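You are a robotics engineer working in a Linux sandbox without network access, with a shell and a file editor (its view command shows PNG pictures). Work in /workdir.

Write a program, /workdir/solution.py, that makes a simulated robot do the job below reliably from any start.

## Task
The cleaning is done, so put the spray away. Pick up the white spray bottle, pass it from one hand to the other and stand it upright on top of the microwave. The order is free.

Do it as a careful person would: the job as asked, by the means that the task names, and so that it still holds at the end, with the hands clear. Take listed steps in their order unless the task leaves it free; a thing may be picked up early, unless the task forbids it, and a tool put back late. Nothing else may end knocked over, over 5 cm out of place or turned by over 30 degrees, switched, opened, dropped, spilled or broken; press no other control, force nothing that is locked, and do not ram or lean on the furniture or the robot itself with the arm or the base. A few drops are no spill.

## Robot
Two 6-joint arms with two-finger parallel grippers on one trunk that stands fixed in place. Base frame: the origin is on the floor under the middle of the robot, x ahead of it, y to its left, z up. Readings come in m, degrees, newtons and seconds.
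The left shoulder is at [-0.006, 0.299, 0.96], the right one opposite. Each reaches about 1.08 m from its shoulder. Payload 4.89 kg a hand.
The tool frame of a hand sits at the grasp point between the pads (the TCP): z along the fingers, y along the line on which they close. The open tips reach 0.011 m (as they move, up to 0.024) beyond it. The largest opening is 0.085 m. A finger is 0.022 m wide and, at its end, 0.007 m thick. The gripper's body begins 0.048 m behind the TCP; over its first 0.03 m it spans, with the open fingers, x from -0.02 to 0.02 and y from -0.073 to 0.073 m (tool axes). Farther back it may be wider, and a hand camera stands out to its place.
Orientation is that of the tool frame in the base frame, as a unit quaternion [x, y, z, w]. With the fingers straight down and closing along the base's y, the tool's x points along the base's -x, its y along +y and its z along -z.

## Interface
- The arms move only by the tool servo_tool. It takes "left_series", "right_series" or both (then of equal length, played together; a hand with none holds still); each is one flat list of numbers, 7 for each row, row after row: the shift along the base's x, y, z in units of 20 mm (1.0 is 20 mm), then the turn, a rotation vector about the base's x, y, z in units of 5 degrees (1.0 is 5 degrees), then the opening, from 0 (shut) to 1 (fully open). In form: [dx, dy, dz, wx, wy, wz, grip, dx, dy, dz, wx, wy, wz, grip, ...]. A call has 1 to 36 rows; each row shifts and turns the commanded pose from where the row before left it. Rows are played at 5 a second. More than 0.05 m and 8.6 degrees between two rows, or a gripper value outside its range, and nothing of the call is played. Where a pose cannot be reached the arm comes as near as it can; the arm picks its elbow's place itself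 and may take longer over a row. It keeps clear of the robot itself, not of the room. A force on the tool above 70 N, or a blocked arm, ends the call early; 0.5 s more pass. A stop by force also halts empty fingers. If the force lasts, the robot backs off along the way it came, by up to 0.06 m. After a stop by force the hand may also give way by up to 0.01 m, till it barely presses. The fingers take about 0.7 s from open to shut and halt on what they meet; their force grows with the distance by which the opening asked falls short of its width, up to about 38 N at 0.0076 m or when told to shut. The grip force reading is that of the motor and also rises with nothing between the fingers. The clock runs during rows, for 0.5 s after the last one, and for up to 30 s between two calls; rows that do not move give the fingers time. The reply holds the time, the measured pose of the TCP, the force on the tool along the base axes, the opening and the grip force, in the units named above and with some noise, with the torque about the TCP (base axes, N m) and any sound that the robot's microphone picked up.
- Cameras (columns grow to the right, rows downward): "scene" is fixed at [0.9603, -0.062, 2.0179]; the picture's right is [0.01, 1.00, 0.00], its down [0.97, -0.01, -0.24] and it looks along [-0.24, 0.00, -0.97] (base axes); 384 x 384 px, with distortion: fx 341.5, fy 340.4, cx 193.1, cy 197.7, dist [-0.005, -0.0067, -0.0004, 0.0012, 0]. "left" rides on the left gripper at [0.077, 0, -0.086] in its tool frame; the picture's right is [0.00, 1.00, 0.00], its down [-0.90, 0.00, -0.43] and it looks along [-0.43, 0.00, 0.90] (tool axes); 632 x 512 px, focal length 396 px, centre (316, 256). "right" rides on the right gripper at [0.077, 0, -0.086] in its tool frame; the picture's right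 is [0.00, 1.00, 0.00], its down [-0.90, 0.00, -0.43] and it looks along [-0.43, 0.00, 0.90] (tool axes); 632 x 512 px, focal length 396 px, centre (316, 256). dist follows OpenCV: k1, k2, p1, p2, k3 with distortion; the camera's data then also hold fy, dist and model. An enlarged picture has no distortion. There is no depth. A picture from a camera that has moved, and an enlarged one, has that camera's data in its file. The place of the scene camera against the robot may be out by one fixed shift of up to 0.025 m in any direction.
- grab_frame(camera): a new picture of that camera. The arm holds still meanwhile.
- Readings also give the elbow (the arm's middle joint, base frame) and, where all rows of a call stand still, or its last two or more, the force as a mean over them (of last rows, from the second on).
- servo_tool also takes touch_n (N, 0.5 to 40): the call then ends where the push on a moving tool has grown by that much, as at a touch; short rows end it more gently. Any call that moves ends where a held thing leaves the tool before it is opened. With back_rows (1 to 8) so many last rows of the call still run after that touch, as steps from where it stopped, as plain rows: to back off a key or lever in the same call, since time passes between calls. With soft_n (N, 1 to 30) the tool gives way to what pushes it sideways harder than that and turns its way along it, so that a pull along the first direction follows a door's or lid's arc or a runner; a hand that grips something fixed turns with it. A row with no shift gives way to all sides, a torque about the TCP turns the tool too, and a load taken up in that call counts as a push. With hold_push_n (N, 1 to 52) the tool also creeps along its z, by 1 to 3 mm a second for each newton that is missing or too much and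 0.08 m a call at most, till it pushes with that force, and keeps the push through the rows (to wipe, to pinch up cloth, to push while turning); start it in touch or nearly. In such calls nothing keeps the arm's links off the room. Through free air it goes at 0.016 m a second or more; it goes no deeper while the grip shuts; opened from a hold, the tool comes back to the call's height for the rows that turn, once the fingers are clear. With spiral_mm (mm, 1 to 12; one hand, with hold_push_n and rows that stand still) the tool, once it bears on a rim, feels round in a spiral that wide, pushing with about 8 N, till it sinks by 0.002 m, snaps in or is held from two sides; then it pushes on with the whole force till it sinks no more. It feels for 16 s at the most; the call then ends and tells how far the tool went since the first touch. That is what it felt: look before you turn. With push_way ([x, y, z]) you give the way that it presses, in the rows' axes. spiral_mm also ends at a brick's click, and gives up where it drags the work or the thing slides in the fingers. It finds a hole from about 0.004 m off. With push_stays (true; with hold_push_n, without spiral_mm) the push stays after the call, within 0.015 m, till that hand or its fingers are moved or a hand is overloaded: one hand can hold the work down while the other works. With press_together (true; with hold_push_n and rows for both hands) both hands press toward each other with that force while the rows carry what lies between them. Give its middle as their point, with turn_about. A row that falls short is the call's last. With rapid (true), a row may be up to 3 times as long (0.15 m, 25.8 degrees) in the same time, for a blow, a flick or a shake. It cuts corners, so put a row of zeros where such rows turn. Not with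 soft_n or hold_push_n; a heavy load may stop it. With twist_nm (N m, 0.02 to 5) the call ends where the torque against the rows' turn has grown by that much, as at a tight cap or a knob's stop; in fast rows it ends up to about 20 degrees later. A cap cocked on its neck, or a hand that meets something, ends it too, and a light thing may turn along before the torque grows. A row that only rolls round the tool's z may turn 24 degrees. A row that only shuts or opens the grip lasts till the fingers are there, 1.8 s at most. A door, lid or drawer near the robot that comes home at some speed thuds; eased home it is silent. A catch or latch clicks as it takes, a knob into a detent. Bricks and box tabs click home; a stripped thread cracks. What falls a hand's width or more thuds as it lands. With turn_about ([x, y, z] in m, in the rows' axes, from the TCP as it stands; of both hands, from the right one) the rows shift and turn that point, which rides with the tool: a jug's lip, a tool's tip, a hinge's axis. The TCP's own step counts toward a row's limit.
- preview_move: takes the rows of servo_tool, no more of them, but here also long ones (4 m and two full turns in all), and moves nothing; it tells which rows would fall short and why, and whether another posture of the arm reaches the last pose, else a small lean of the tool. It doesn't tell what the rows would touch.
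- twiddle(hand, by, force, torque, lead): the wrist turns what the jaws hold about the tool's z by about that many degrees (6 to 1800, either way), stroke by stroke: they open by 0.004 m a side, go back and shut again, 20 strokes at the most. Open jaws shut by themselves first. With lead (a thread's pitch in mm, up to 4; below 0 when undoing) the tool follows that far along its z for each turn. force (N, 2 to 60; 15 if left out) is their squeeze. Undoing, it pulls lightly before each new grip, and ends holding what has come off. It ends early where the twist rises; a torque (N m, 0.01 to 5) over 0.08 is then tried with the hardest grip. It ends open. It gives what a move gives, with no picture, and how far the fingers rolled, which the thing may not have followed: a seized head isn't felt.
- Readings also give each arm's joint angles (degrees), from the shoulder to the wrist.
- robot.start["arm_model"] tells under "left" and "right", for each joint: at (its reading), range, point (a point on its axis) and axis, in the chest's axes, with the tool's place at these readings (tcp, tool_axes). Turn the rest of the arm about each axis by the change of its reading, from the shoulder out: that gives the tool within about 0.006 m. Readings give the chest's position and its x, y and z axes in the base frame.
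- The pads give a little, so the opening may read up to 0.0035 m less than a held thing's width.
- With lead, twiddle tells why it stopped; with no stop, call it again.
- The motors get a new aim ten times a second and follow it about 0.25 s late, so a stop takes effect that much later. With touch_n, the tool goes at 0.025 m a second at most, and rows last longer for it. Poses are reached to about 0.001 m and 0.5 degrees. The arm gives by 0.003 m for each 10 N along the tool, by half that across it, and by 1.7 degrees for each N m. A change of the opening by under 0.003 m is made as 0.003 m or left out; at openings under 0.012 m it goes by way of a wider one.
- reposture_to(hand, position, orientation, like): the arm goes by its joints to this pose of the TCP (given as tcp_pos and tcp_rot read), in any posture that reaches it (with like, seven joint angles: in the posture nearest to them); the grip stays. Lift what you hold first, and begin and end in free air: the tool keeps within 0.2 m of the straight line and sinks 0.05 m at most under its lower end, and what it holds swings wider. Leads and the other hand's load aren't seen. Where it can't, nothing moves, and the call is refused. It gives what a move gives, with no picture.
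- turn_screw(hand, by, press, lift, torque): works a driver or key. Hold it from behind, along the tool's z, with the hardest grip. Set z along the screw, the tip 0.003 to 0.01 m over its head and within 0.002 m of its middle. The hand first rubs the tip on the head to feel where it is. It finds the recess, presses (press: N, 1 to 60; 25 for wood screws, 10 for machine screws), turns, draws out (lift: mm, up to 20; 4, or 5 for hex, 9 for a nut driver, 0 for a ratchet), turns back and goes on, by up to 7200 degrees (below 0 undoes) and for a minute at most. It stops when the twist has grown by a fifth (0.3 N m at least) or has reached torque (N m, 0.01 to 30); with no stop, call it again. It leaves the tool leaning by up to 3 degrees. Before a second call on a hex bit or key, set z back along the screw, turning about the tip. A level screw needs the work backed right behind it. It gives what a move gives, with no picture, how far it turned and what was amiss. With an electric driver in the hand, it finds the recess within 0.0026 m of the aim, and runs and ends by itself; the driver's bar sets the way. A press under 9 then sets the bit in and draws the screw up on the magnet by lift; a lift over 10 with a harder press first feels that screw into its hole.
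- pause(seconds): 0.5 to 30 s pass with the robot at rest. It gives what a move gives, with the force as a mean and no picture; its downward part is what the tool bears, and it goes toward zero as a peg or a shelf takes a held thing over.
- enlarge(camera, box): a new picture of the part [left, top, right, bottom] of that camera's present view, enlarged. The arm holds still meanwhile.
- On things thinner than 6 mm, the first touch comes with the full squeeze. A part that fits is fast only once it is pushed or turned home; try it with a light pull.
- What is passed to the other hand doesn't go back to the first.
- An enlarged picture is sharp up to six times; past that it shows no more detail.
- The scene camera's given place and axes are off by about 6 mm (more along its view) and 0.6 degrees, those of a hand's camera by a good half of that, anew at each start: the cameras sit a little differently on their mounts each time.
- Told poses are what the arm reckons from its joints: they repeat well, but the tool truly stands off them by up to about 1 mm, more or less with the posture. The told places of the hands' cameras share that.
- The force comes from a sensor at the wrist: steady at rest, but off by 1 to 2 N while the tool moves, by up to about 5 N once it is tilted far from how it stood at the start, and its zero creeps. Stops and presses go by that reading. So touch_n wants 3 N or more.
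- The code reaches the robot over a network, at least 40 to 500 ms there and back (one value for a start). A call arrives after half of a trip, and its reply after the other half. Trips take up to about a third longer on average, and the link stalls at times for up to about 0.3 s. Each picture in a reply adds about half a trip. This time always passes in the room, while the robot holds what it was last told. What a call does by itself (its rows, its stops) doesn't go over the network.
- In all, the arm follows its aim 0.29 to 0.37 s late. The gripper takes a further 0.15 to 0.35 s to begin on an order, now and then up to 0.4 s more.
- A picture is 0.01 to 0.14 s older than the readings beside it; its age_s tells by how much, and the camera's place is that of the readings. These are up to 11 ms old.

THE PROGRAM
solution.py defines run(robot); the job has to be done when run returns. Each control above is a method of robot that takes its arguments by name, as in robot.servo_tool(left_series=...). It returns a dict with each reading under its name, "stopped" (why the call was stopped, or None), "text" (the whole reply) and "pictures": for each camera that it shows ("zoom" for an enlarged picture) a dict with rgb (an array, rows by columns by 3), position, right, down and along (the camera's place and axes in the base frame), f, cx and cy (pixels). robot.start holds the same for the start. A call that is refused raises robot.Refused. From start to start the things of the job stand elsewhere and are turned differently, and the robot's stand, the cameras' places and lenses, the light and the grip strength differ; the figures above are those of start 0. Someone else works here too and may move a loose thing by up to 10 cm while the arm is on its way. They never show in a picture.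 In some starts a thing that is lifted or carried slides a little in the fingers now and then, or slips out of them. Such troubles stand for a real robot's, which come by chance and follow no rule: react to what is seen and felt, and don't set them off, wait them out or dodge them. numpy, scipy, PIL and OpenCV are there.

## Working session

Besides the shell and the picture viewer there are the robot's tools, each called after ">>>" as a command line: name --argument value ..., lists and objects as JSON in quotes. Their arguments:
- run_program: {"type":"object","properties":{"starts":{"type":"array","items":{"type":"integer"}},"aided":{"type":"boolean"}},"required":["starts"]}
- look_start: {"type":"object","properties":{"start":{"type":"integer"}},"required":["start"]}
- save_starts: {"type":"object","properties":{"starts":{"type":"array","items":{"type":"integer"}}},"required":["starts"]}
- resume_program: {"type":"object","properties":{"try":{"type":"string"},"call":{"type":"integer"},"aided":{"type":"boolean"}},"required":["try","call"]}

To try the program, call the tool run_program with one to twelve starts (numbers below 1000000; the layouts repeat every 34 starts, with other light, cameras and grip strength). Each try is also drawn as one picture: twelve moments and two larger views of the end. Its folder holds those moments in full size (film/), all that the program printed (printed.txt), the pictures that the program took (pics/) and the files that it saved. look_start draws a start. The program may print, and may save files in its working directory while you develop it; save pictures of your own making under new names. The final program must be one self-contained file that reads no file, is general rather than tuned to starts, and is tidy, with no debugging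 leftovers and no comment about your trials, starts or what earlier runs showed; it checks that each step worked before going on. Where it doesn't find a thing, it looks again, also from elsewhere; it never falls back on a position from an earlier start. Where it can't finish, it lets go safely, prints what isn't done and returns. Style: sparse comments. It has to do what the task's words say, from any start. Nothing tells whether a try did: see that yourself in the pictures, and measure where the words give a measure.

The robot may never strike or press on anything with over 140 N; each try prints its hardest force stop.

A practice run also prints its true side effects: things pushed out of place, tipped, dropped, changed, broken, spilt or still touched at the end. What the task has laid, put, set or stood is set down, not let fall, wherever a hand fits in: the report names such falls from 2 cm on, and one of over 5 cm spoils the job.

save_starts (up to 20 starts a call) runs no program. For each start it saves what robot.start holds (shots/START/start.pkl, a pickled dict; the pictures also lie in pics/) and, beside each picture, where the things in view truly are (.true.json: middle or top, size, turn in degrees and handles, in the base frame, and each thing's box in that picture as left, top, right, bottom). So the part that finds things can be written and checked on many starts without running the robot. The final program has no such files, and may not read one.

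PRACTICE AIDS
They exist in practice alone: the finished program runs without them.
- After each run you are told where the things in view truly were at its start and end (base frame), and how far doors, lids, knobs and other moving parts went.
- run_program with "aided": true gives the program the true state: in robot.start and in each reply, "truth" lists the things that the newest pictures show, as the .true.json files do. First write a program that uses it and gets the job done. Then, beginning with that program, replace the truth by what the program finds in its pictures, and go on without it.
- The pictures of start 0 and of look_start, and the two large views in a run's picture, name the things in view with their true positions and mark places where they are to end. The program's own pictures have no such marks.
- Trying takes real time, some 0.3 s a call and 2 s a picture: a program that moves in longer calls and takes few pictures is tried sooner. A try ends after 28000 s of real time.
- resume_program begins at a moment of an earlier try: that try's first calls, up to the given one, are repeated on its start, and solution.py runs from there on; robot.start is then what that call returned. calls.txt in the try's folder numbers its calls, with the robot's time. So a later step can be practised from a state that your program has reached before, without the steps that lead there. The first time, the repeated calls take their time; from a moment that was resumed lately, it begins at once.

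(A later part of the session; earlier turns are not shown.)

>>> run_program --starts '[300,301,302,303,304,305,306,307,308,309,310,311]' --aided false

```text
start 300: the program ran to its end; ended at 61 s after 27 calls; force stops 0; side effects: none; picture: runs/016_start300/film.png
truly, at the start (base frame, m): spray bottle middle [0.683, -0.036, 0.895], turned 82.0 degrees; microwave top top [0.85, -0.256, 1.03], turned -135.0 degrees; microwave power dial middle [0.581, -0.232, 0.954], turned to 180.0 degrees (shut 0.0, open 180.0); spray bottle trigger middle [0.678, -0.072, 0.985], turned to -0.0 degrees (shut 0.0, open 20.0); microwave timer dial middle [0.581, -0.232, 0.857], turned to 0.0 degrees (shut 0.0, open 300.0)
truly, at the end (base frame, m): spray bottle middle [0.857, -0.247, 1.165], turned -157.0 degrees; microwave top top [0.85, -0.256, 1.03], turned -135.0 degrees; spray bottle trigger middle [0.891, -0.233, 1.255], turned to -0.0 degrees (shut 0.0, open 20.0); microwave power dial middle [0.581, -0.232, 0.954], turned to 180.0 degrees (shut 0.0, open 180.0); microwave timer dial middle [0.581, -0.232, 0.857], turned to 0.0 degrees (shut 0.0, open 300.0); microwave door middle [0.763, -0.089, 0.901], turned to 0.0 degrees (shut 0.0, open 100.0)
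truly, parts that move: microwave power dial turns from 0 (shut) to 180 (open) degrees: 180 at the start, 180 to 180 on the way, 180 at the end; spray bottle trigger turns from 0 (shut) to 20 (open) degrees: -0 at the start, -0 to -0 on the way, -0 at the end; microwave timer dial turns from 0 (shut) to 300 (open) degrees: 0 at the start, 0 to 0 on the way, 0 at the end; microwave door turns from 0 (shut) to 100 (open) degrees: 0 at the start, 0 to 0 on the way, 0 at the end; lunch box lid turns from 0 (shut) to 105 (open) degrees: -0 at the start, -0 to -0 on the way, -0 at the end; microwave turntable turns from 0 (shut) to 90 (open) degrees: 0 at the start, 0 to 0 on the way, 0 at the end
Done: the bottle was passed between the hands and stands on the microwave.

start 301: the program ran to its end; ended at 60 s after 27 calls; force stops 0; side effects: none; picture: runs/016_start301/film.png
truly, at the start (base frame, m): spray bottle middle [0.706, 0.042, 0.895], turned 128.0 degrees; microwave top top [0.815, -0.221, 1.03], turned -135.0 degrees; microwave power dial middle [0.546, -0.197, 0.954], turned to 180.0 degrees (shut 0.0, open 180.0); microwave timer dial middle [0.546, -0.197, 0.857], turned to 0.0 degrees (shut 0.0, open 300.0)
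truly, at the end (base frame, m): spray bottle middle [0.799, -0.201, 1.165], turned -160.0 degrees; spray bottle trigger middle [0.833, -0.188, 1.255], turned to -0.0 degrees (shut 0.0, open 20.0); microwave power dial middle [0.546, -0.197, 0.954], turned to 180.0 degrees (shut 0.0, open 180.0); microwave timer dial middle [0.546, -0.197, 0.857], turned to 0.0 degrees (shut 0.0, open 300.0); microwave door middle [0.728, -0.054, 0.901], turned to 0.0 degrees (shut 0.0, open 100.0)
truly, parts that move: microwave power dial turns from 0 (shut) to 180 (open) degrees: 180 at the start, 180 to 180 on the way, 180 at the end; microwave timer dial turns from 0 (shut) to 300 (open) degrees: 0 at the start, 0 to 0 on the way, 0 at the end; spray bottle trigger turns from 0 (shut) to 20 (open) degrees: -0 at the start, -0 to -0 on the way, -0 at the end; microwave door turns from 0 (shut) to 100 (open) degrees: 0 at the start, 0 to 0 on the way, 0 at the end; lunch box lid turns from 0 (shut) to 105 (open) degrees: -0 at the start, -0 to -0 on the way, -0 at the end; microwave turntable turns from 0 (shut) to 90 (open) degrees: 0 at the start, 0 to 0 on the way, 0 at the end
Done: the bottle was passed between the hands and stands on the microwave.

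start 302: the program ran to its end; ended at 67 s after 27 calls; force stops 0; side effects: none; picture: runs/016_start302/film.png
truly, at the start (base frame, m): spray bottle middle [0.72, 0.281, 0.895], turned -62.0 degrees; microwave top top [0.85, -0.186, 1.03], turned -135.0 degrees; microwave power dial middle [0.581, -0.162, 0.954], turned to 180.0 degrees (shut 0.0, open 180.0)
truly, at the end (base frame, m): spray bottle middle [0.853, -0.189, 1.165], turned -160.0 degrees; microwave top top [0.85, -0.186, 1.03], turned -135.0 degrees; spray bottle trigger middle [0.888, -0.177, 1.255], turned to -0.0 degrees (shut 0.0, open 20.0); microwave power dial middle [0.581, -0.162, 0.954], turned to 180.0 degrees (shut 0.0, open 180.0); microwave timer dial middle [0.581, -0.162, 0.857], turned to 0.0 degrees (shut 0.0, open 300.0); microwave door middle [0.763, -0.019, 0.901], turned to 0.0 degrees (shut 0.0, open 100.0)
truly, parts that move: microwave power dial turns from 0 (shut) to 180 (open) degrees: 180 at the start, 180 to 180 on the way, 180 at the end; lunch box lid turns from 0 (shut) to 105 (open) degrees: -0 at the start, -0 to -0 on the way, -0 at the end; microwave door turns from 0 (shut) to 100 (open) degrees: 0 at the start, 0 to 0 on the way, 0 at the end; microwave timer dial turns from 0 (shut) to 300 (open) degrees: 0 at the start, 0 to 0 on the way, 0 at the end; spray bottle trigger turns from 0 (shut) to 20 (open) degrees: -0 at the start, -0 to -0 on the way, -0 at the end
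Done: the bottle was passed between the hands and stands on the microwave.

start 303: the program ran to its end; ended at 58 s after 27 calls; force stops 0; side effects: none; picture: runs/016_start303/film.png
truly, at the start (base frame, m): spray bottle middle [0.684, 0.231, 0.895], turned -86.0 degrees; microwave top top [0.85, -0.185, 1.03], turned -135.0 degrees
truly, at the end (base frame, m): spray bottle middle [0.864, -0.178, 1.165], turned -168.0 degrees; microwave top top [0.85, -0.185, 1.03], turned -135.0 degrees; spray bottle trigger middle [0.899, -0.17, 1.255], turned to -0.0 degrees (shut 0.0, open 20.0); microwave power dial middle [0.581, -0.162, 0.954], turned to 180.0 degrees (shut 0.0, open 180.0); microwave timer dial middle [0.581, -0.162, 0.857], turned to 0.0 degrees (shut 0.0, open 300.0); microwave door middle [0.763, -0.019, 0.901], turned to 0.0 degrees (shut 0.0, open 100.0)
truly, parts that move: spray bottle trigger turns from 0 (shut) to 20 (open) degrees: -0 at the start, -0 to -0 on the way, -0 at the end; microwave door turns from 0 (shut) to 100 (open) degrees: 0 at the start, 0 to 0 on the way, 0 at the end; microwave power dial turns from 0 (shut) to 180 (open) degrees: 180 at the start, 180 to 180 on the way, 180 at the end; lunch box lid turns from 0 (shut) to 105 (open) degrees: -0 at the start, -0 to -0 on the way, -0 at the end; microwave timer dial turns from 0 (shut) to 300 (open) degrees: 0 at the start, 0 to 0 on the way, 0 at the end
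Done: the bottle was passed between the hands and stands on the microwave.

start 304: the program ran to its end; ended at 64 s after 27 calls; force stops 0; side effects: none; picture: runs/016_start304/film.png
truly, at the start (base frame, m): spray bottle middle [0.774, 0.056, 0.895], turned -64.0 degrees; microwave top top [0.85, -0.256, 1.03], turned -135.0 degrees; microwave power dial middle [0.581, -0.232, 0.954], turned to 180.0 degrees (shut 0.0, open 180.0)
truly, at the end (base frame, m): spray bottle middle [0.864, -0.244, 1.165], turned -160.0 degrees; microwave top top [0.85, -0.256, 1.03], turned -135.0 degrees; spray bottle trigger middle [0.898, -0.232, 1.255], turned to -0.0 degrees (shut 0.0, open 20.0); microwave power dial middle [0.581, -0.232, 0.954], turned to 180.0 degrees (shut 0.0, open 180.0); microwave timer dial middle [0.581, -0.232, 0.857], turned to 0.0 degrees (shut 0.0, open 300.0); microwave door middle [0.763, -0.089, 0.901], turned to 0.0 degrees (shut 0.0, open 100.0)
truly, parts that move: microwave power dial turns from 0 (shut) to 180 (open) degrees: 180 at the start, 180 to 180 on the way, 180 at the end; spray bottle trigger turns from 0 (shut) to 20 (open) degrees: -0 at the start, -0 to -0 on the way, -0 at the end; microwave door turns from 0 (shut) to 100 (open) degrees: 0 at the start, 0 to 0 on the way, 0 at the end; lunch box lid turns from 0 (shut) to 105 (open) degrees: -0 at the start, -0 to -0 on the way, -0 at the end; microwave turntable turns from 0 (shut) to 90 (open) degrees: 0 at the start, 0 to 0 on the way, 0 at the end; microwave timer dial turns from 0 (shut) to 300 (open) degrees: 0 at the start, 0 to 0 on the way, 0 at the end
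Done: the bottle was passed between the hands and stands on the microwave.

start 305: the program ran to its end; ended at 65 s after 27 calls; force stops 0; side effects: none; picture: runs/016_start305/film.png
truly, at the start (base frame, m): spray bottle middle [0.733, 0.15, 0.895], turned -60.0 degrees; microwave top top [0.815, -0.221, 1.03], turned -135.0 degrees; microwave power dial middle [0.546, -0.197, 0.954], turned to 180.0 degrees (shut 0.0, open 180.0)
truly, at the end (base frame, m): spray bottle middle [0.816, -0.212, 1.165], turned -160.0 degrees; microwave top top [0.815, -0.221, 1.03], turned -135.0 degrees; spray bottle trigger middle [0.851, -0.2, 1.255], turned to -0.0 degrees (shut 0.0, open 20.0); microwave power dial middle [0.546, -0.197, 0.954], turned to 180.0 degrees (shut 0.0, open 180.0); microwave timer dial middle [0.546, -0.197, 0.857], turned to 0.0 degrees (shut 0.0, open 300.0); microwave door middle [0.728, -0.054, 0.901], turned to 0.0 degrees (shut 0.0, open 100.0)
truly, parts that move: microwave power dial turns from 0 (shut) to 180 (open) degrees: 180 at the start, 180 to 180 on the way, 180 at the end; spray bottle trigger turns from 0 (shut) to 20 (open) degrees: -0 at the start, -0 to -0 on the way, -0 at the end; microwave door turns from 0 (shut) to 100 (open) degrees: 0 at the start, 0 to 0 on the way, 0 at the end; lunch box lid turns from 0 (shut) to 105 (open) degrees: -0 at the start, -0 to -0 on the way, -0 at the end; microwave turntable turns from 0 (shut) to 90 (open) degrees: 0 at the start, 0 to 0 on the way, 0 at the end; microwave timer dial turns from 0 (shut) to 300 (open) degrees: 0 at the start, 0 to 0 on the way, 0 at the end
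Done: the bottle was passed between the hands and stands on the microwave.

start 306: the program ran to its end; ended at 93 s after 42 calls; force stops 0; side effects: none; picture: runs/016_start306/film.png
truly, at the start (base frame, m): spray bottle middle [0.642, 0.141, 0.895], turned -96.0 degrees; microwave top top [0.886, -0.221, 1.03], turned -135.0 degrees; spray bottle trigger middle [0.646, 0.178, 0.985], turned to -0.0 degrees (shut 0.0, open 20.0)
truly, at the end (base frame, m): spray bottle middle [0.886, -0.229, 1.165], turned -160.0 degrees; microwave top top [0.886, -0.221, 1.03], turned -135.0 degrees; spray bottle trigger middle [0.921, -0.216, 1.255], turned to -0.0 degrees (shut 0.0, open 20.0); microwave power dial middle [0.617, -0.197, 0.954], turned to 180.0 degrees (shut 0.0, open 180.0); microwave timer dial middle [0.617, -0.197, 0.857], turned to 0.0 degrees (shut 0.0, open 300.0); microwave door middle [0.798, -0.054, 0.901], turned to 0.0 degrees (shut 0.0, open 100.0)
truly, parts that move: spray bottle trigger turns from 0 (shut) to 20 (open) degrees: -0 at the start, -0 to -0 on the way, -0 at the end; microwave door turns from 0 (shut) to 100 (open) degrees: 0 at the start, 0 to 0 on the way, 0 at the end; microwave power dial turns from 0 (shut) to 180 (open) degrees: 180 at the start, 180 to 180 on the way, 180 at the end; lunch box lid turns from 0 (shut) to 105 (open) degrees: -0 at the start, -0 to -0 on the way, -0 at the end; microwave timer dial turns from 0 (shut) to 300 (open) degrees: 0 at the start, 0 to 0 on the way, 0 at the end
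The bottle slid in the fingers; taking a new grip.
Done: the bottle was passed between the hands and stands on the microwave.

start 307: the program ran to its end; ended at 61 s after 27 calls; force stops 0; side effects: none; picture: runs/016_start307/film.png
truly, at the start (base frame, m): spray bottle middle [0.701, 0.29, 0.895], turned 125.0 degrees; microwave top top [0.85, -0.185, 1.03], turned -135.0 degrees
truly, at the end (base frame, m): spray bottle middle [0.832, -0.173, 1.165], turned -160.0 degrees; spray bottle trigger middle [0.867, -0.16, 1.255], turned to -0.0 degrees (shut 0.0, open 20.0); microwave power dial middle [0.581, -0.162, 0.954], turned to 180.0 degrees (shut 0.0, open 180.0); microwave timer dial middle [0.581, -0.162, 0.857], turned to 0.0 degrees (shut 0.0, open 300.0); microwave door middle [0.763, -0.019, 0.901], turned to 0.0 degrees (shut 0.0, open 100.0)
truly, parts that move: spray bottle trigger turns from 0 (shut) to 20 (open) degrees: -0 at the start, -0 to -0 on the way, -0 at the end; microwave power dial turns from 0 (shut) to 180 (open) degrees: 180 at the start, 180 to 180 on the way, 180 at the end; microwave door turns from 0 (shut) to 100 (open) degrees: 0 at the start, 0 to 0 on the way, 0 at the end; lunch box lid turns from 0 (shut) to 105 (open) degrees: -0 at the start, -0 to -0 on the way, -0 at the end; microwave timer dial turns from 0 (shut) to 300 (open) degrees: 0 at the start, 0 to 0 on the way, 0 at the end
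Done: the bottle was passed between the hands and stands on the microwave.

start 308: the program ran to its end; ended at 60 s after 27 calls; force stops 0; side effects: none; picture: runs/016_start308/film.png
truly, at the start (base frame, m): spray bottle middle [0.719, 0.142, 0.895], turned -166.0 degrees; microwave top top [0.85, -0.256, 1.03], turned -135.0 degrees
truly, at the end (base frame, m): spray bottle middle [0.84, -0.251, 1.165], turned -159.0 degrees; microwave top top [0.85, -0.256, 1.03], turned -135.0 degrees; spray bottle trigger middle [0.875, -0.238, 1.255], turned to -0.0 degrees (shut 0.0, open 20.0); microwave power dial middle [0.581, -0.232, 0.954], turned to 180.0 degrees (shut 0.0, open 180.0); microwave timer dial middle [0.581, -0.232, 0.857], turned to 0.0 degrees (shut 0.0, open 300.0); microwave door middle [0.763, -0.089, 0.901], turned to 0.0 degrees (shut 0.0, open 100.0)
truly, parts that move: microwave power dial turns from 0 (shut) to 180 (open) degrees: 180 at the start, 180 to 180 on the way, 180 at the end; microwave door turns from 0 (shut) to 100 (open) degrees: 0 at the start, 0 to 0 on the way, 0 at the end; lunch box lid turns from 0 (shut) to 105 (open) degrees: -0 at the start, -0 to -0 on the way, -0 at the end; microwave timer dial turns from 0 (shut) to 300 (open) degrees: 0 at the start, 0 to 0 on the way, 0 at the end; microwave turntable turns from 0 (shut) to 90 (open) degrees: 0 at the start, 0 to 0 on the way, 0 at the end; spray bottle trigger turns from 0 (shut) to 20 (open) degrees: -0 at the start, -0 to -0 on the way, -0 at the end
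Done: the bottle was passed between the hands and stands on the microwave.

start 309: the program ran to its end; ended at 69 s after 27 calls; force stops 0; side effects: none; picture: runs/016_start309/film.png
truly, at the start (base frame, m): spray bottle middle [0.706, 0.233, 0.895], turned -32.0 degrees; microwave top top [0.886, -0.221, 1.03], turned -135.0 degrees
truly, at the end (base frame, m): spray bottle middle [0.916, -0.195, 1.165], turned -160.0 degrees; microwave top top [0.886, -0.221, 1.03], turned -135.0 degrees; spray bottle trigger middle [0.95, -0.182, 1.255], turned to -0.0 degrees (shut 0.0, open 20.0); microwave power dial middle [0.617, -0.197, 0.954], turned to 180.0 degrees (shut 0.0, open 180.0); microwave timer dial middle [0.617, -0.197, 0.857], turned to 0.0 degrees (shut 0.0, open 300.0); microwave door middle [0.798, -0.054, 0.901], turned to 0.0 degrees (shut 0.0, open 100.0)
truly, parts that move: microwave power dial turns from 0 (shut) to 180 (open) degrees: 180 at the start, 180 to 180 on the way, 180 at the end; lunch box lid turns from 0 (shut) to 105 (open) degrees: -0 at the start, -0 to -0 on the way, -0 at the end; microwave door turns from 0 (shut) to 100 (open) degrees: 0 at the start, 0 to 0 on the way, 0 at the end; spray bottle trigger turns from 0 (shut) to 20 (open) degrees: -0 at the start, -0 to -0 on the way, -0 at the end; microwave turntable turns from 0 (shut) to 90 (open) degrees: 0 at the start, 0 to 0 on the way, 0 at the end; microwave timer dial turns from 0 (shut) to 300 (open) degrees: 0 at the start, 0 to 0 on the way, 0 at the end
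Done: the bottle was passed between the hands and stands on the microwave.

start 310: the program ran to its end; ended at 77 s after 27 calls; force stops 0; side effects: none; picture: runs/016_start310/film.png
truly, at the start (base frame, m): spray bottle middle [0.778, 0.158, 0.895], turned 66.0 degrees; microwave top top [0.85, -0.186, 1.03], turned -135.0 degrees; microwave power dial middle [0.581, -0.162, 0.954], turned to 180.0 degrees (shut 0.0, open 180.0)
truly, at the end (base frame, m): spray bottle middle [0.879, -0.18, 1.165], turned -160.0 degrees; microwave top top [0.85, -0.186, 1.03], turned -135.0 degrees; spray bottle trigger middle [0.913, -0.168, 1.255], turned to -0.0 degrees (shut 0.0, open 20.0); microwave power dial middle [0.581, -0.162, 0.954], turned to 180.0 degrees (shut 0.0, open 180.0); microwave timer dial middle [0.581, -0.162, 0.857], turned to 0.0 degrees (shut 0.0, open 300.0); microwave door middle [0.763, -0.019, 0.901], turned to 0.0 degrees (shut 0.0, open 100.0)
truly, parts that move: microwave power dial turns from 0 (shut) to 180 (open) degrees: 180 at the start, 180 to 180 on the way, 180 at the end; spray bottle trigger turns from 0 (shut) to 20 (open) degrees: -0 at the start, -0 to -0 on the way, -0 at the end; microwave door turns from 0 (shut) to 100 (open) degrees: 0 at the start, 0 to 0 on the way, 0 at the end; lunch box lid turns from 0 (shut) to 105 (open) degrees: -0 at the start, -0 to -0 on the way, -0 at the end; microwave timer dial turns from 0 (shut) to 300 (open) degrees: 0 at the start, 0 to 0 on the way, 0 at the end
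Done: the bottle was passed between the hands and stands on the microwave.

start 311: the program ran to its end; ended at 60 s after 27 calls; force stops 0; side effects: none; picture: runs/016_start311/film.png
truly, at the start (base frame, m): spray bottle middle [0.464, 0.148, 0.895], turned 47.0 degrees; microwave top top [0.815, -0.221, 1.03], turned -135.0 degrees; spray bottle trigger middle [0.439, 0.121, 0.985], turned to -0.0 degrees (shut 0.0, open 20.0); microwave power dial middle [0.546, -0.197, 0.954], turned to 180.0 degrees (shut 0.0, open 180.0)
truly, at the end (base frame, m): spray bottle middle [0.81, -0.231, 1.165], turned -159.0 degrees; microwave top top [0.815, -0.221, 1.03], turned -135.0 degrees; spray bottle trigger middle [0.845, -0.218, 1.255], turned to -0.0 degrees (shut 0.0, open 20.0); microwave power dial middle [0.546, -0.197, 0.954], turned to 180.0 degrees (shut 0.0, open 180.0); microwave timer dial middle [0.546, -0.197, 0.857], turned to 0.0 degrees (shut 0.0, open 300.0); microwave door middle [0.728, -0.054, 0.901], turned to 0.0 degrees (shut 0.0, open 100.0)
truly, parts that move: spray bottle trigger turns from 0 (shut) to 20 (open) degrees: -0 at the start, -0 to -0 on the way, -0 at the end; microwave power dial turns from 0 (shut) to 180 (open) degrees: 180 at the start, 180 to 180 on the way, 180 at the end; microwave door turns from 0 (shut) to 100 (open) degrees: 0 at the start, 0 to 0 on the way, 0 at the end; microwave timer dial turns from 0 (shut) to 300 (open) degrees: 0 at the start, 0 to 0 on the way, 0 at the end
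Done: the bottle was passed between the hands and stands on the microwave.
```

View /workdir/runs/016_start306/film.png

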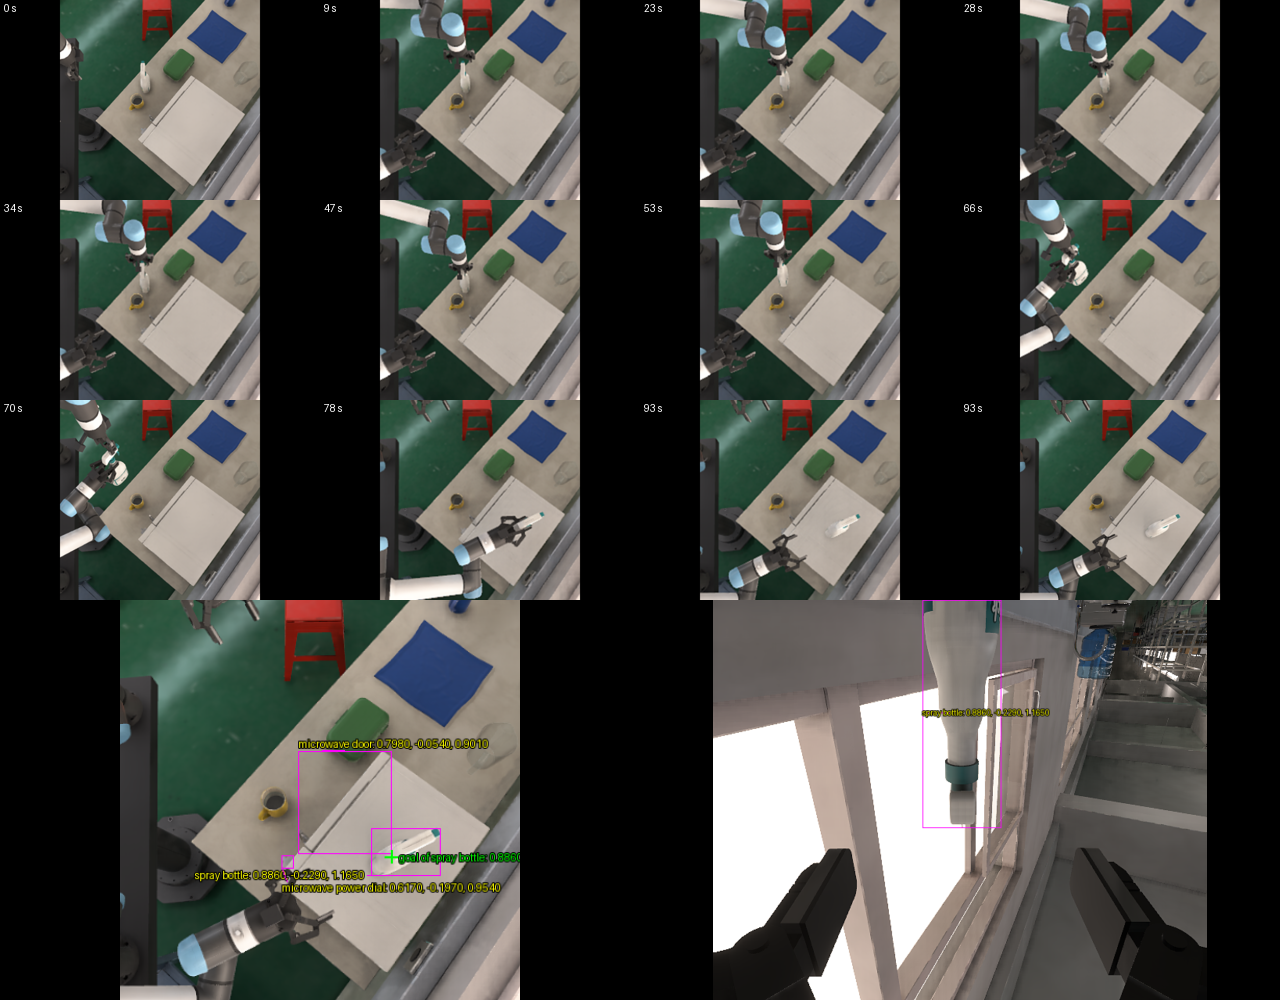

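>>> run_program --starts '[312,313,314,315,316,317,318,319,320,321,322,323]' --aided false

```text
start 312: the program ran to its end; ended at 67 s after 27 calls; force stops 0; side effects: none; picture: runs/017_start312/film.png
truly, at the start (base frame, m): spray bottle middle [0.834, 0.275, 0.895], turned -124.0 degrees; microwave top top [0.815, -0.221, 1.03], turned -135.0 degrees; microwave power dial middle [0.546, -0.197, 0.954], turned to 180.0 degrees (shut 0.0, open 180.0)
truly, at the end (base frame, m): spray bottle middle [0.829, -0.231, 1.165], turned -159.0 degrees; microwave top top [0.815, -0.221, 1.03], turned -135.0 degrees; spray bottle trigger middle [0.863, -0.218, 1.255], turned to -0.0 degrees (shut 0.0, open 20.0); microwave power dial middle [0.546, -0.197, 0.954], turned to 180.0 degrees (shut 0.0, open 180.0); microwave timer dial middle [0.546, -0.197, 0.857], turned to 0.0 degrees (shut 0.0, open 300.0); microwave door middle [0.728, -0.054, 0.901], turned to 0.0 degrees (shut 0.0, open 100.0)
truly, parts that move: microwave power dial turns from 0 (shut) to 180 (open) degrees: 180 at the start, 180 to 180 on the way, 180 at the end; spray bottle trigger turns from 0 (shut) to 20 (open) degrees: -0 at the start, -0 to -0 on the way, -0 at the end; lunch box lid turns from 0 (shut) to 105 (open) degrees: -0 at the start, -0 to -0 on the way, -0 at the end; microwave door turns from 0 (shut) to 100 (open) degrees: 0 at the start, 0 to 0 on the way, 0 at the end; microwave timer dial turns from 0 (shut) to 300 (open) degrees: 0 at the start, 0 to 0 on the way, 0 at the end
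Done: the bottle was passed between the hands and stands on the microwave.

start 313: the program ran to its end; ended at 66 s after 27 calls; force stops 0; side effects: none; picture: runs/017_start313/film.png
truly, at the start (base frame, m): spray bottle middle [0.664, 0.12, 0.895], turned 37.0 degrees; microwave top top [0.815, -0.221, 1.03], turned -135.0 degrees; spray bottle trigger middle [0.635, 0.099, 0.985], turned to -0.0 degrees (shut 0.0, open 20.0); microwave power dial middle [0.546, -0.197, 0.954], turned to 180.0 degrees (shut 0.0, open 180.0)
truly, at the end (base frame, m): spray bottle middle [0.807, -0.213, 1.165], turned -160.0 degrees; microwave top top [0.815, -0.221, 1.03], turned -135.0 degrees; spray bottle trigger middle [0.842, -0.201, 1.255], turned to -0.0 degrees (shut 0.0, open 20.0); microwave power dial middle [0.546, -0.197, 0.954], turned to 180.0 degrees (shut 0.0, open 180.0); microwave timer dial middle [0.546, -0.197, 0.857], turned to 0.0 degrees (shut 0.0, open 300.0); microwave door middle [0.728, -0.054, 0.901], turned to 0.0 degrees (shut 0.0, open 100.0)
truly, parts that move: spray bottle trigger turns from 0 (shut) to 20 (open) degrees: -0 at the start, -0 to -0 on the way, -0 at the end; microwave power dial turns from 0 (shut) to 180 (open) degrees: 180 at the start, 180 to 180 on the way, 180 at the end; microwave door turns from 0 (shut) to 100 (open) degrees: 0 at the start, 0 to 0 on the way, 0 at the end; lunch box lid turns from 0 (shut) to 105 (open) degrees: -0 at the start, -0 to -0 on the way, -0 at the end; microwave timer dial turns from 0 (shut) to 300 (open) degrees: 0 at the start, 0 to 0 on the way, 0 at the end; microwave turntable turns from 0 (shut) to 90 (open) degrees: 0 at the start, 0 to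 0 on the way, 0 at the end
Done: the bottle was passed between the hands and stands on the microwave.

start 314: the program ran to its end; ended at 58 s after 27 calls; force stops 0; side effects: none; picture: runs/017_start314/film.png
truly, at the start (base frame, m): spray bottle middle [0.635, 0.247, 0.895], turned 136.0 degrees; microwave top top [0.85, -0.186, 1.03], turned -135.0 degrees; microwave power dial middle [0.581, -0.162, 0.954], turned to 180.0 degrees (shut 0.0, open 180.0); spray bottle trigger middle [0.662, 0.222, 0.985], turned to -0.0 degrees (shut 0.0, open 20.0)
truly, at the end (base frame, m): spray bottle middle [0.851, -0.165, 1.165], turned -160.0 degrees; spray bottle trigger middle [0.885, -0.152, 1.255], turned to -0.0 degrees (shut 0.0, open 20.0); microwave power dial middle [0.581, -0.162, 0.954], turned to 180.0 degrees (shut 0.0, open 180.0); microwave timer dial middle [0.581, -0.162, 0.857], turned to 0.0 degrees (shut 0.0, open 300.0); microwave door middle [0.763, -0.019, 0.901], turned to 0.0 degrees (shut 0.0, open 100.0)
truly, parts that move: microwave power dial turns from 0 (shut) to 180 (open) degrees: 180 at the start, 180 to 180 on the way, 180 at the end; spray bottle trigger turns from 0 (shut) to 20 (open) degrees: -0 at the start, -0 to -0 on the way, -0 at the end; microwave door turns from 0 (shut) to 100 (open) degrees: 0 at the start, 0 to 0 on the way, 0 at the end; lunch box lid turns from 0 (shut) to 105 (open) degrees: -0 at the start, -0 to -0 on the way, -0 at the end; microwave timer dial turns from 0 (shut) to 300 (open) degrees: 0 at the start, 0 to 0 on the way, 0 at the end; microwave turntable turns from 0 (shut) to 90 (open) degrees: 0 at the start, 0 to 0 on the way, 0 at the end
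Done: the bottle was passed between the hands and stands on the microwave.

start 315: the program ran to its end; ended at 62 s after 27 calls; force stops 0; side effects: none; picture: runs/017_start315/film.png
truly, at the start (base frame, m): spray bottle middle [0.548, 0.198, 0.895], turned -82.0 degrees; microwave top top [0.815, -0.221, 1.03], turned -135.0 degrees; spray bottle trigger middle [0.543, 0.235, 0.985], turned to -0.0 degrees (shut 0.0, open 20.0); microwave power dial middle [0.546, -0.197, 0.954], turned to 180.0 degrees (shut 0.0, open 180.0)
truly, at the end (base frame, m): spray bottle middle [0.807, -0.209, 1.165], turned -160.0 degrees; microwave top top [0.815, -0.221, 1.03], turned -135.0 degrees; spray bottle trigger middle [0.841, -0.196, 1.255], turned to -0.0 degrees (shut 0.0, open 20.0); microwave power dial middle [0.546, -0.197, 0.954], turned to 180.0 degrees (shut 0.0, open 180.0); microwave timer dial middle [0.546, -0.197, 0.857], turned to 0.0 degrees (shut 0.0, open 300.0); microwave door middle [0.728, -0.054, 0.901], turned to 0.0 degrees (shut 0.0, open 100.0)
truly, parts that move: spray bottle trigger turns from 0 (shut) to 20 (open) degrees: -0 at the start, -0 to -0 on the way, -0 at the end; microwave power dial turns from 0 (shut) to 180 (open) degrees: 180 at the start, 180 to 180 on the way, 180 at the end; microwave door turns from 0 (shut) to 100 (open) degrees: 0 at the start, 0 to 0 on the way, 0 at the end; lunch box lid turns from 0 (shut) to 105 (open) degrees: -0 at the start, -0 to -0 on the way, -0 at the end; microwave timer dial turns from 0 (shut) to 300 (open) degrees: 0 at the start, 0 to 0 on the way, 0 at the end
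Done: the bottle was passed between the hands and stands on the microwave.

start 316: the program ran to its end; ended at 59 s after 27 calls; force stops 0; side effects: none; picture: runs/017_start316/film.png
truly, at the start (base frame, m): spray bottle middle [0.714, 0.283, 0.895], turned -67.0 degrees; microwave top top [0.85, -0.185, 1.03], turned -135.0 degrees
truly, at the end (base frame, m): spray bottle middle [0.853, -0.198, 1.165], turned -160.0 degrees; microwave top top [0.85, -0.185, 1.03], turned -135.0 degrees; spray bottle trigger middle [0.887, -0.186, 1.255], turned to -0.0 degrees (shut 0.0, open 20.0); microwave power dial middle [0.581, -0.162, 0.954], turned to 180.0 degrees (shut 0.0, open 180.0); microwave timer dial middle [0.581, -0.162, 0.857], turned to 0.0 degrees (shut 0.0, open 300.0); microwave door middle [0.763, -0.019, 0.901], turned to 0.0 degrees (shut 0.0, open 100.0)
truly, parts that move: microwave power dial turns from 0 (shut) to 180 (open) degrees: 180 at the start, 180 to 180 on the way, 180 at the end; microwave door turns from 0 (shut) to 100 (open) degrees: 0 at the start, 0 to 0 on the way, 0 at the end; lunch box lid turns from 0 (shut) to 105 (open) degrees: -0 at the start, -0 to -0 on the way, -0 at the end; microwave timer dial turns from 0 (shut) to 300 (open) degrees: 0 at the start, 0 to 0 on the way, 0 at the end; spray bottle trigger turns from 0 (shut) to 20 (open) degrees: -0 at the start, -0 to -0 on the way, -0 at the end
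Done: the bottle was passed between the hands and stands on the microwave.

start 317: the program ran to its end; ended at 57 s after 27 calls; force stops 0; side effects: none; picture: runs/017_start317/film.png
truly, at the start (base frame, m): spray bottle middle [0.735, 0.1, 0.895], turned -113.0 degrees; microwave top top [0.815, -0.221, 1.03], turned -135.0 degrees; microwave power dial middle [0.546, -0.197, 0.954], turned to 180.0 degrees (shut 0.0, open 180.0)
truly, at the end (base frame, m): spray bottle middle [0.811, -0.241, 1.165], turned -159.0 degrees; microwave top top [0.815, -0.221, 1.03], turned -135.0 degrees; spray bottle trigger middle [0.845, -0.228, 1.255], turned to -0.0 degrees (shut 0.0, open 20.0); microwave power dial middle [0.546, -0.197, 0.954], turned to 180.0 degrees (shut 0.0, open 180.0); microwave timer dial middle [0.546, -0.197, 0.857], turned to 0.0 degrees (shut 0.0, open 300.0); microwave door middle [0.728, -0.054, 0.901], turned to 0.0 degrees (shut 0.0, open 100.0)
truly, parts that move: microwave power dial turns from 0 (shut) to 180 (open) degrees: 180 at the start, 180 to 180 on the way, 180 at the end; spray bottle trigger turns from 0 (shut) to 20 (open) degrees: -0 at the start, -0 to -0 on the way, -0 at the end; microwave door turns from 0 (shut) to 100 (open) degrees: 0 at the start, 0 to 0 on the way, 0 at the end; lunch box lid turns from 0 (shut) to 105 (open) degrees: -0 at the start, -0 to -0 on the way, -0 at the end; microwave timer dial turns from 0 (shut) to 300 (open) degrees: 0 at the start, 0 to 0 on the way, 0 at the end; microwave turntable turns from 0 (shut) to 90 (open) degrees: 0 at the start, 0 to 0 on the way, 0 at the end
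Done: the bottle was passed between the hands and stands on the microwave.

start 318: the program ran to its end; ended at 65 s after 27 calls; force stops 0; side effects: none; picture: runs/017_start318/film.png
truly, at the start (base frame, m): spray bottle middle [0.69, 0.093, 0.895], turned 136.0 degrees; microwave top top [0.85, -0.185, 1.03], turned -135.0 degrees; microwave power dial middle [0.581, -0.162, 0.954], turned to 180.0 degrees (shut 0.0, open 180.0)
truly, at the end (base frame, m): spray bottle middle [0.844, -0.146, 1.165], turned -160.0 degrees; microwave top top [0.85, -0.185, 1.03], turned -135.0 degrees; spray bottle trigger middle [0.878, -0.133, 1.255], turned to -0.0 degrees (shut 0.0, open 20.0); microwave power dial middle [0.581, -0.162, 0.954], turned to 180.0 degrees (shut 0.0, open 180.0); microwave timer dial middle [0.581, -0.162, 0.857], turned to 0.0 degrees (shut 0.0, open 300.0); microwave door middle [0.763, -0.019, 0.901], turned to 0.0 degrees (shut 0.0, open 100.0)
truly, parts that move: microwave power dial turns from 0 (shut) to 180 (open) degrees: 180 at the start, 180 to 180 on the way, 180 at the end; spray bottle trigger turns from 0 (shut) to 20 (open) degrees: -0 at the start, -0 to -0 on the way, -0 at the end; microwave door turns from 0 (shut) to 100 (open) degrees: 0 at the start, 0 to 0 on the way, 0 at the end; lunch box lid turns from 0 (shut) to 105 (open) degrees: -0 at the start, -0 to -0 on the way, -0 at the end; microwave timer dial turns from 0 (shut) to 300 (open) degrees: 0 at the start, 0 to 0 on the way, 0 at the end; microwave turntable turns from 0 (shut) to 90 (open) degrees: 0 at the start, 0 to 0 on the way, 0 at the end
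Done: the bottle was passed between the hands and stands on the microwave.

start 319: the program ran to its end; ended at 62 s after 27 calls; force stops 0; side effects: none; picture: runs/017_start319/film.png
truly, at the start (base frame, m): spray bottle middle [0.711, 0.353, 0.895], turned 25.0 degrees; microwave top top [0.85, -0.185, 1.03], turned -135.0 degrees
truly, at the end (base frame, m): spray bottle middle [0.862, -0.175, 1.165], turned -160.0 degrees; microwave top top [0.85, -0.185, 1.03], turned -135.0 degrees; spray bottle trigger middle [0.897, -0.163, 1.255], turned to -0.0 degrees (shut 0.0, open 20.0); microwave power dial middle [0.581, -0.162, 0.954], turned to 180.0 degrees (shut 0.0, open 180.0); microwave timer dial middle [0.581, -0.162, 0.857], turned to 0.0 degrees (shut 0.0, open 300.0); microwave door middle [0.763, -0.019, 0.901], turned to 0.0 degrees (shut 0.0, open 100.0)
truly, parts that move: microwave power dial turns from 0 (shut) to 180 (open) degrees: 180 at the start, 180 to 180 on the way, 180 at the end; lunch box lid turns from 0 (shut) to 105 (open) degrees: -0 at the start, -0 to -0 on the way, -0 at the end; microwave door turns from 0 (shut) to 100 (open) degrees: 0 at the start, 0 to 0 on the way, 0 at the end; microwave timer dial turns from 0 (shut) to 300 (open) degrees: 0 at the start, 0 to 0 on the way, 0 at the end; spray bottle trigger turns from 0 (shut) to 20 (open) degrees: -0 at the start, -0 to -0 on the way, -0 at the end
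Done: the bottle was passed between the hands and stands on the microwave.

start 320: the program ran to its end; ended at 64 s after 27 calls; force stops 0; side effects: none; picture: runs/017_start320/film.png
truly, at the start (base frame, m): spray bottle middle [0.43, 0.11, 0.895], turned 47.0 degrees; microwave top top [0.815, -0.221, 1.03], turned -135.0 degrees; spray bottle trigger middle [0.404, 0.083, 0.985], turned to -0.0 degrees (shut 0.0, open 20.0); microwave power dial middle [0.546, -0.197, 0.954], turned to 180.0 degrees (shut 0.0, open 180.0)
truly, at the end (base frame, m): spray bottle middle [0.796, -0.218, 1.165], turned -160.0 degrees; microwave top top [0.815, -0.221, 1.03], turned -135.0 degrees; spray bottle trigger middle [0.83, -0.205, 1.255], turned to -0.0 degrees (shut 0.0, open 20.0); microwave power dial middle [0.546, -0.197, 0.954], turned to 180.0 degrees (shut 0.0, open 180.0); microwave timer dial middle [0.546, -0.197, 0.857], turned to 0.0 degrees (shut 0.0, open 300.0); microwave door middle [0.728, -0.054, 0.901], turned to 0.0 degrees (shut 0.0, open 100.0)
truly, parts that move: spray bottle trigger turns from 0 (shut) to 20 (open) degrees: -0 at the start, -0 to -0 on the way, -0 at the end; microwave power dial turns from 0 (shut) to 180 (open) degrees: 180 at the start, 180 to 180 on the way, 180 at the end; microwave door turns from 0 (shut) to 100 (open) degrees: 0 at the start, 0 to 0 on the way, 0 at the end; lunch box lid turns from 0 (shut) to 105 (open) degrees: -0 at the start, -0 to -0 on the way, -0 at the end; microwave timer dial turns from 0 (shut) to 300 (open) degrees: 0 at the start, 0 to 0 on the way, 0 at the end
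Done: the bottle was passed between the hands and stands on the microwave.

start 321: the program ran to its end; ended at 61 s after 27 calls; force stops 0; side effects: none; picture: runs/017_start321/film.png
truly, at the start (base frame, m): spray bottle middle [0.617, 0.001, 0.895], turned -54.0 degrees; microwave top top [0.815, -0.221, 1.03], turned -135.0 degrees; spray bottle trigger middle [0.595, 0.03, 0.985], turned to -0.0 degrees (shut 0.0, open 20.0); microwave power dial middle [0.546, -0.197, 0.954], turned to 180.0 degrees (shut 0.0, open 180.0)
truly, at the end (base frame, m): spray bottle middle [0.842, -0.227, 1.165], turned -160.0 degrees; microwave top top [0.815, -0.221, 1.03], turned -135.0 degrees; spray bottle trigger middle [0.877, -0.214, 1.255], turned to -0.0 degrees (shut 0.0, open 20.0); microwave power dial middle [0.546, -0.197, 0.954], turned to 180.0 degrees (shut 0.0, open 180.0); microwave timer dial middle [0.546, -0.197, 0.857], turned to 0.0 degrees (shut 0.0, open 300.0); microwave door middle [0.728, -0.054, 0.901], turned to 0.0 degrees (shut 0.0, open 100.0)
truly, parts that move: spray bottle trigger turns from 0 (shut) to 20 (open) degrees: -0 at the start, -0 to -0 on the way, -0 at the end; microwave power dial turns from 0 (shut) to 180 (open) degrees: 180 at the start, 180 to 180 on the way, 180 at the end; microwave door turns from 0 (shut) to 100 (open) degrees: 0 at the start, 0 to 0 on the way, 0 at the end; microwave timer dial turns from 0 (shut) to 300 (open) degrees: 0 at the start, 0 to 0 on the way, 0 at the end; lunch box lid turns from 0 (shut) to 105 (open) degrees: -0 at the start, -0 to -0 on the way, -0 at the end; microwave turntable turns from 0 (shut) to 90 (open) degrees: 0 at the start, 0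 to 0 on the way, 0 at the end
Done: the bottle was passed between the hands and stands on the microwave.

start 322: the program ran to its end; ended at 64 s after 27 calls; force stops 0; side effects: none; picture: runs/017_start322/film.png
truly, at the start (base frame, m): spray bottle middle [0.587, 0.236, 0.895], turned 15.0 degrees; microwave top top [0.815, -0.221, 1.03], turned -135.0 degrees; spray bottle trigger middle [0.551, 0.227, 0.985], turned to -0.0 degrees (shut 0.0, open 20.0); microwave power dial middle [0.546, -0.197, 0.954], turned to 180.0 degrees (shut 0.0, open 180.0)
truly, at the end (base frame, m): spray bottle middle [0.8, -0.226, 1.165], turned -160.0 degrees; microwave top top [0.815, -0.221, 1.03], turned -135.0 degrees; spray bottle trigger middle [0.834, -0.214, 1.255], turned to -0.0 degrees (shut 0.0, open 20.0); microwave power dial middle [0.546, -0.197, 0.954], turned to 180.0 degrees (shut 0.0, open 180.0); microwave timer dial middle [0.546, -0.197, 0.857], turned to 0.0 degrees (shut 0.0, open 300.0); microwave door middle [0.728, -0.054, 0.901], turned to 0.0 degrees (shut 0.0, open 100.0)
truly, parts that move: spray bottle trigger turns from 0 (shut) to 20 (open) degrees: -0 at the start, -0 to -0 on the way, -0 at the end; microwave power dial turns from 0 (shut) to 180 (open) degrees: 180 at the start, 180 to 180 on the way, 180 at the end; lunch box lid turns from 0 (shut) to 105 (open) degrees: -0 at the start, -0 to -0 on the way, -0 at the end; microwave door turns from 0 (shut) to 100 (open) degrees: 0 at the start, 0 to 0 on the way, 0 at the end; microwave turntable turns from 0 (shut) to 90 (open) degrees: 0 at the start, 0 to 0 on the way, 0 at the end; microwave timer dial turns from 0 (shut) to 300 (open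) degrees: 0 at the start, 0 to 0 on the way, 0 at the end
Done: the bottle was passed between the hands and stands on the microwave.

start 323: the program ran to its end; ended at 64 s after 27 calls; force stops 0; side effects: none; picture: runs/017_start323/film.png
truly, at the start (base frame, m): spray bottle middle [0.536, 0.137, 0.895], turned 165.0 degrees; microwave top top [0.85, -0.185, 1.03], turned -135.0 degrees; spray bottle trigger middle [0.572, 0.128, 0.985], turned to -0.0 degrees (shut 0.0, open 20.0); microwave power dial middle [0.581, -0.162, 0.954], turned to 180.0 degrees (shut 0.0, open 180.0)
truly, at the end (base frame, m): spray bottle middle [0.857, -0.194, 1.165], turned -160.0 degrees; microwave top top [0.85, -0.185, 1.03], turned -135.0 degrees; spray bottle trigger middle [0.892, -0.181, 1.255], turned to -0.0 degrees (shut 0.0, open 20.0); microwave power dial middle [0.581, -0.162, 0.954], turned to 180.0 degrees (shut 0.0, open 180.0); microwave timer dial middle [0.581, -0.162, 0.857], turned to 0.0 degrees (shut 0.0, open 300.0); microwave door middle [0.763, -0.019, 0.901], turned to 0.0 degrees (shut 0.0, open 100.0)
truly, parts that move: spray bottle trigger turns from 0 (shut) to 20 (open) degrees: -0 at the start, -0 to -0 on the way, -0 at the end; microwave power dial turns from 0 (shut) to 180 (open) degrees: 180 at the start, 180 to 180 on the way, 180 at the end; microwave door turns from 0 (shut) to 100 (open) degrees: 0 at the start, 0 to 0 on the way, 0 at the end; lunch box lid turns from 0 (shut) to 105 (open) degrees: -0 at the start, -0 to -0 on the way, -0 at the end; microwave timer dial turns from 0 (shut) to 300 (open) degrees: 0 at the start, 0 to 0 on the way, 0 at the end; microwave turntable turns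 from 0 (shut) to 90 (open) degrees: 0 at the start, 0 to 0 on the way, 0 at the end
Done: the bottle was passed between the hands and stands on the microwave.
```

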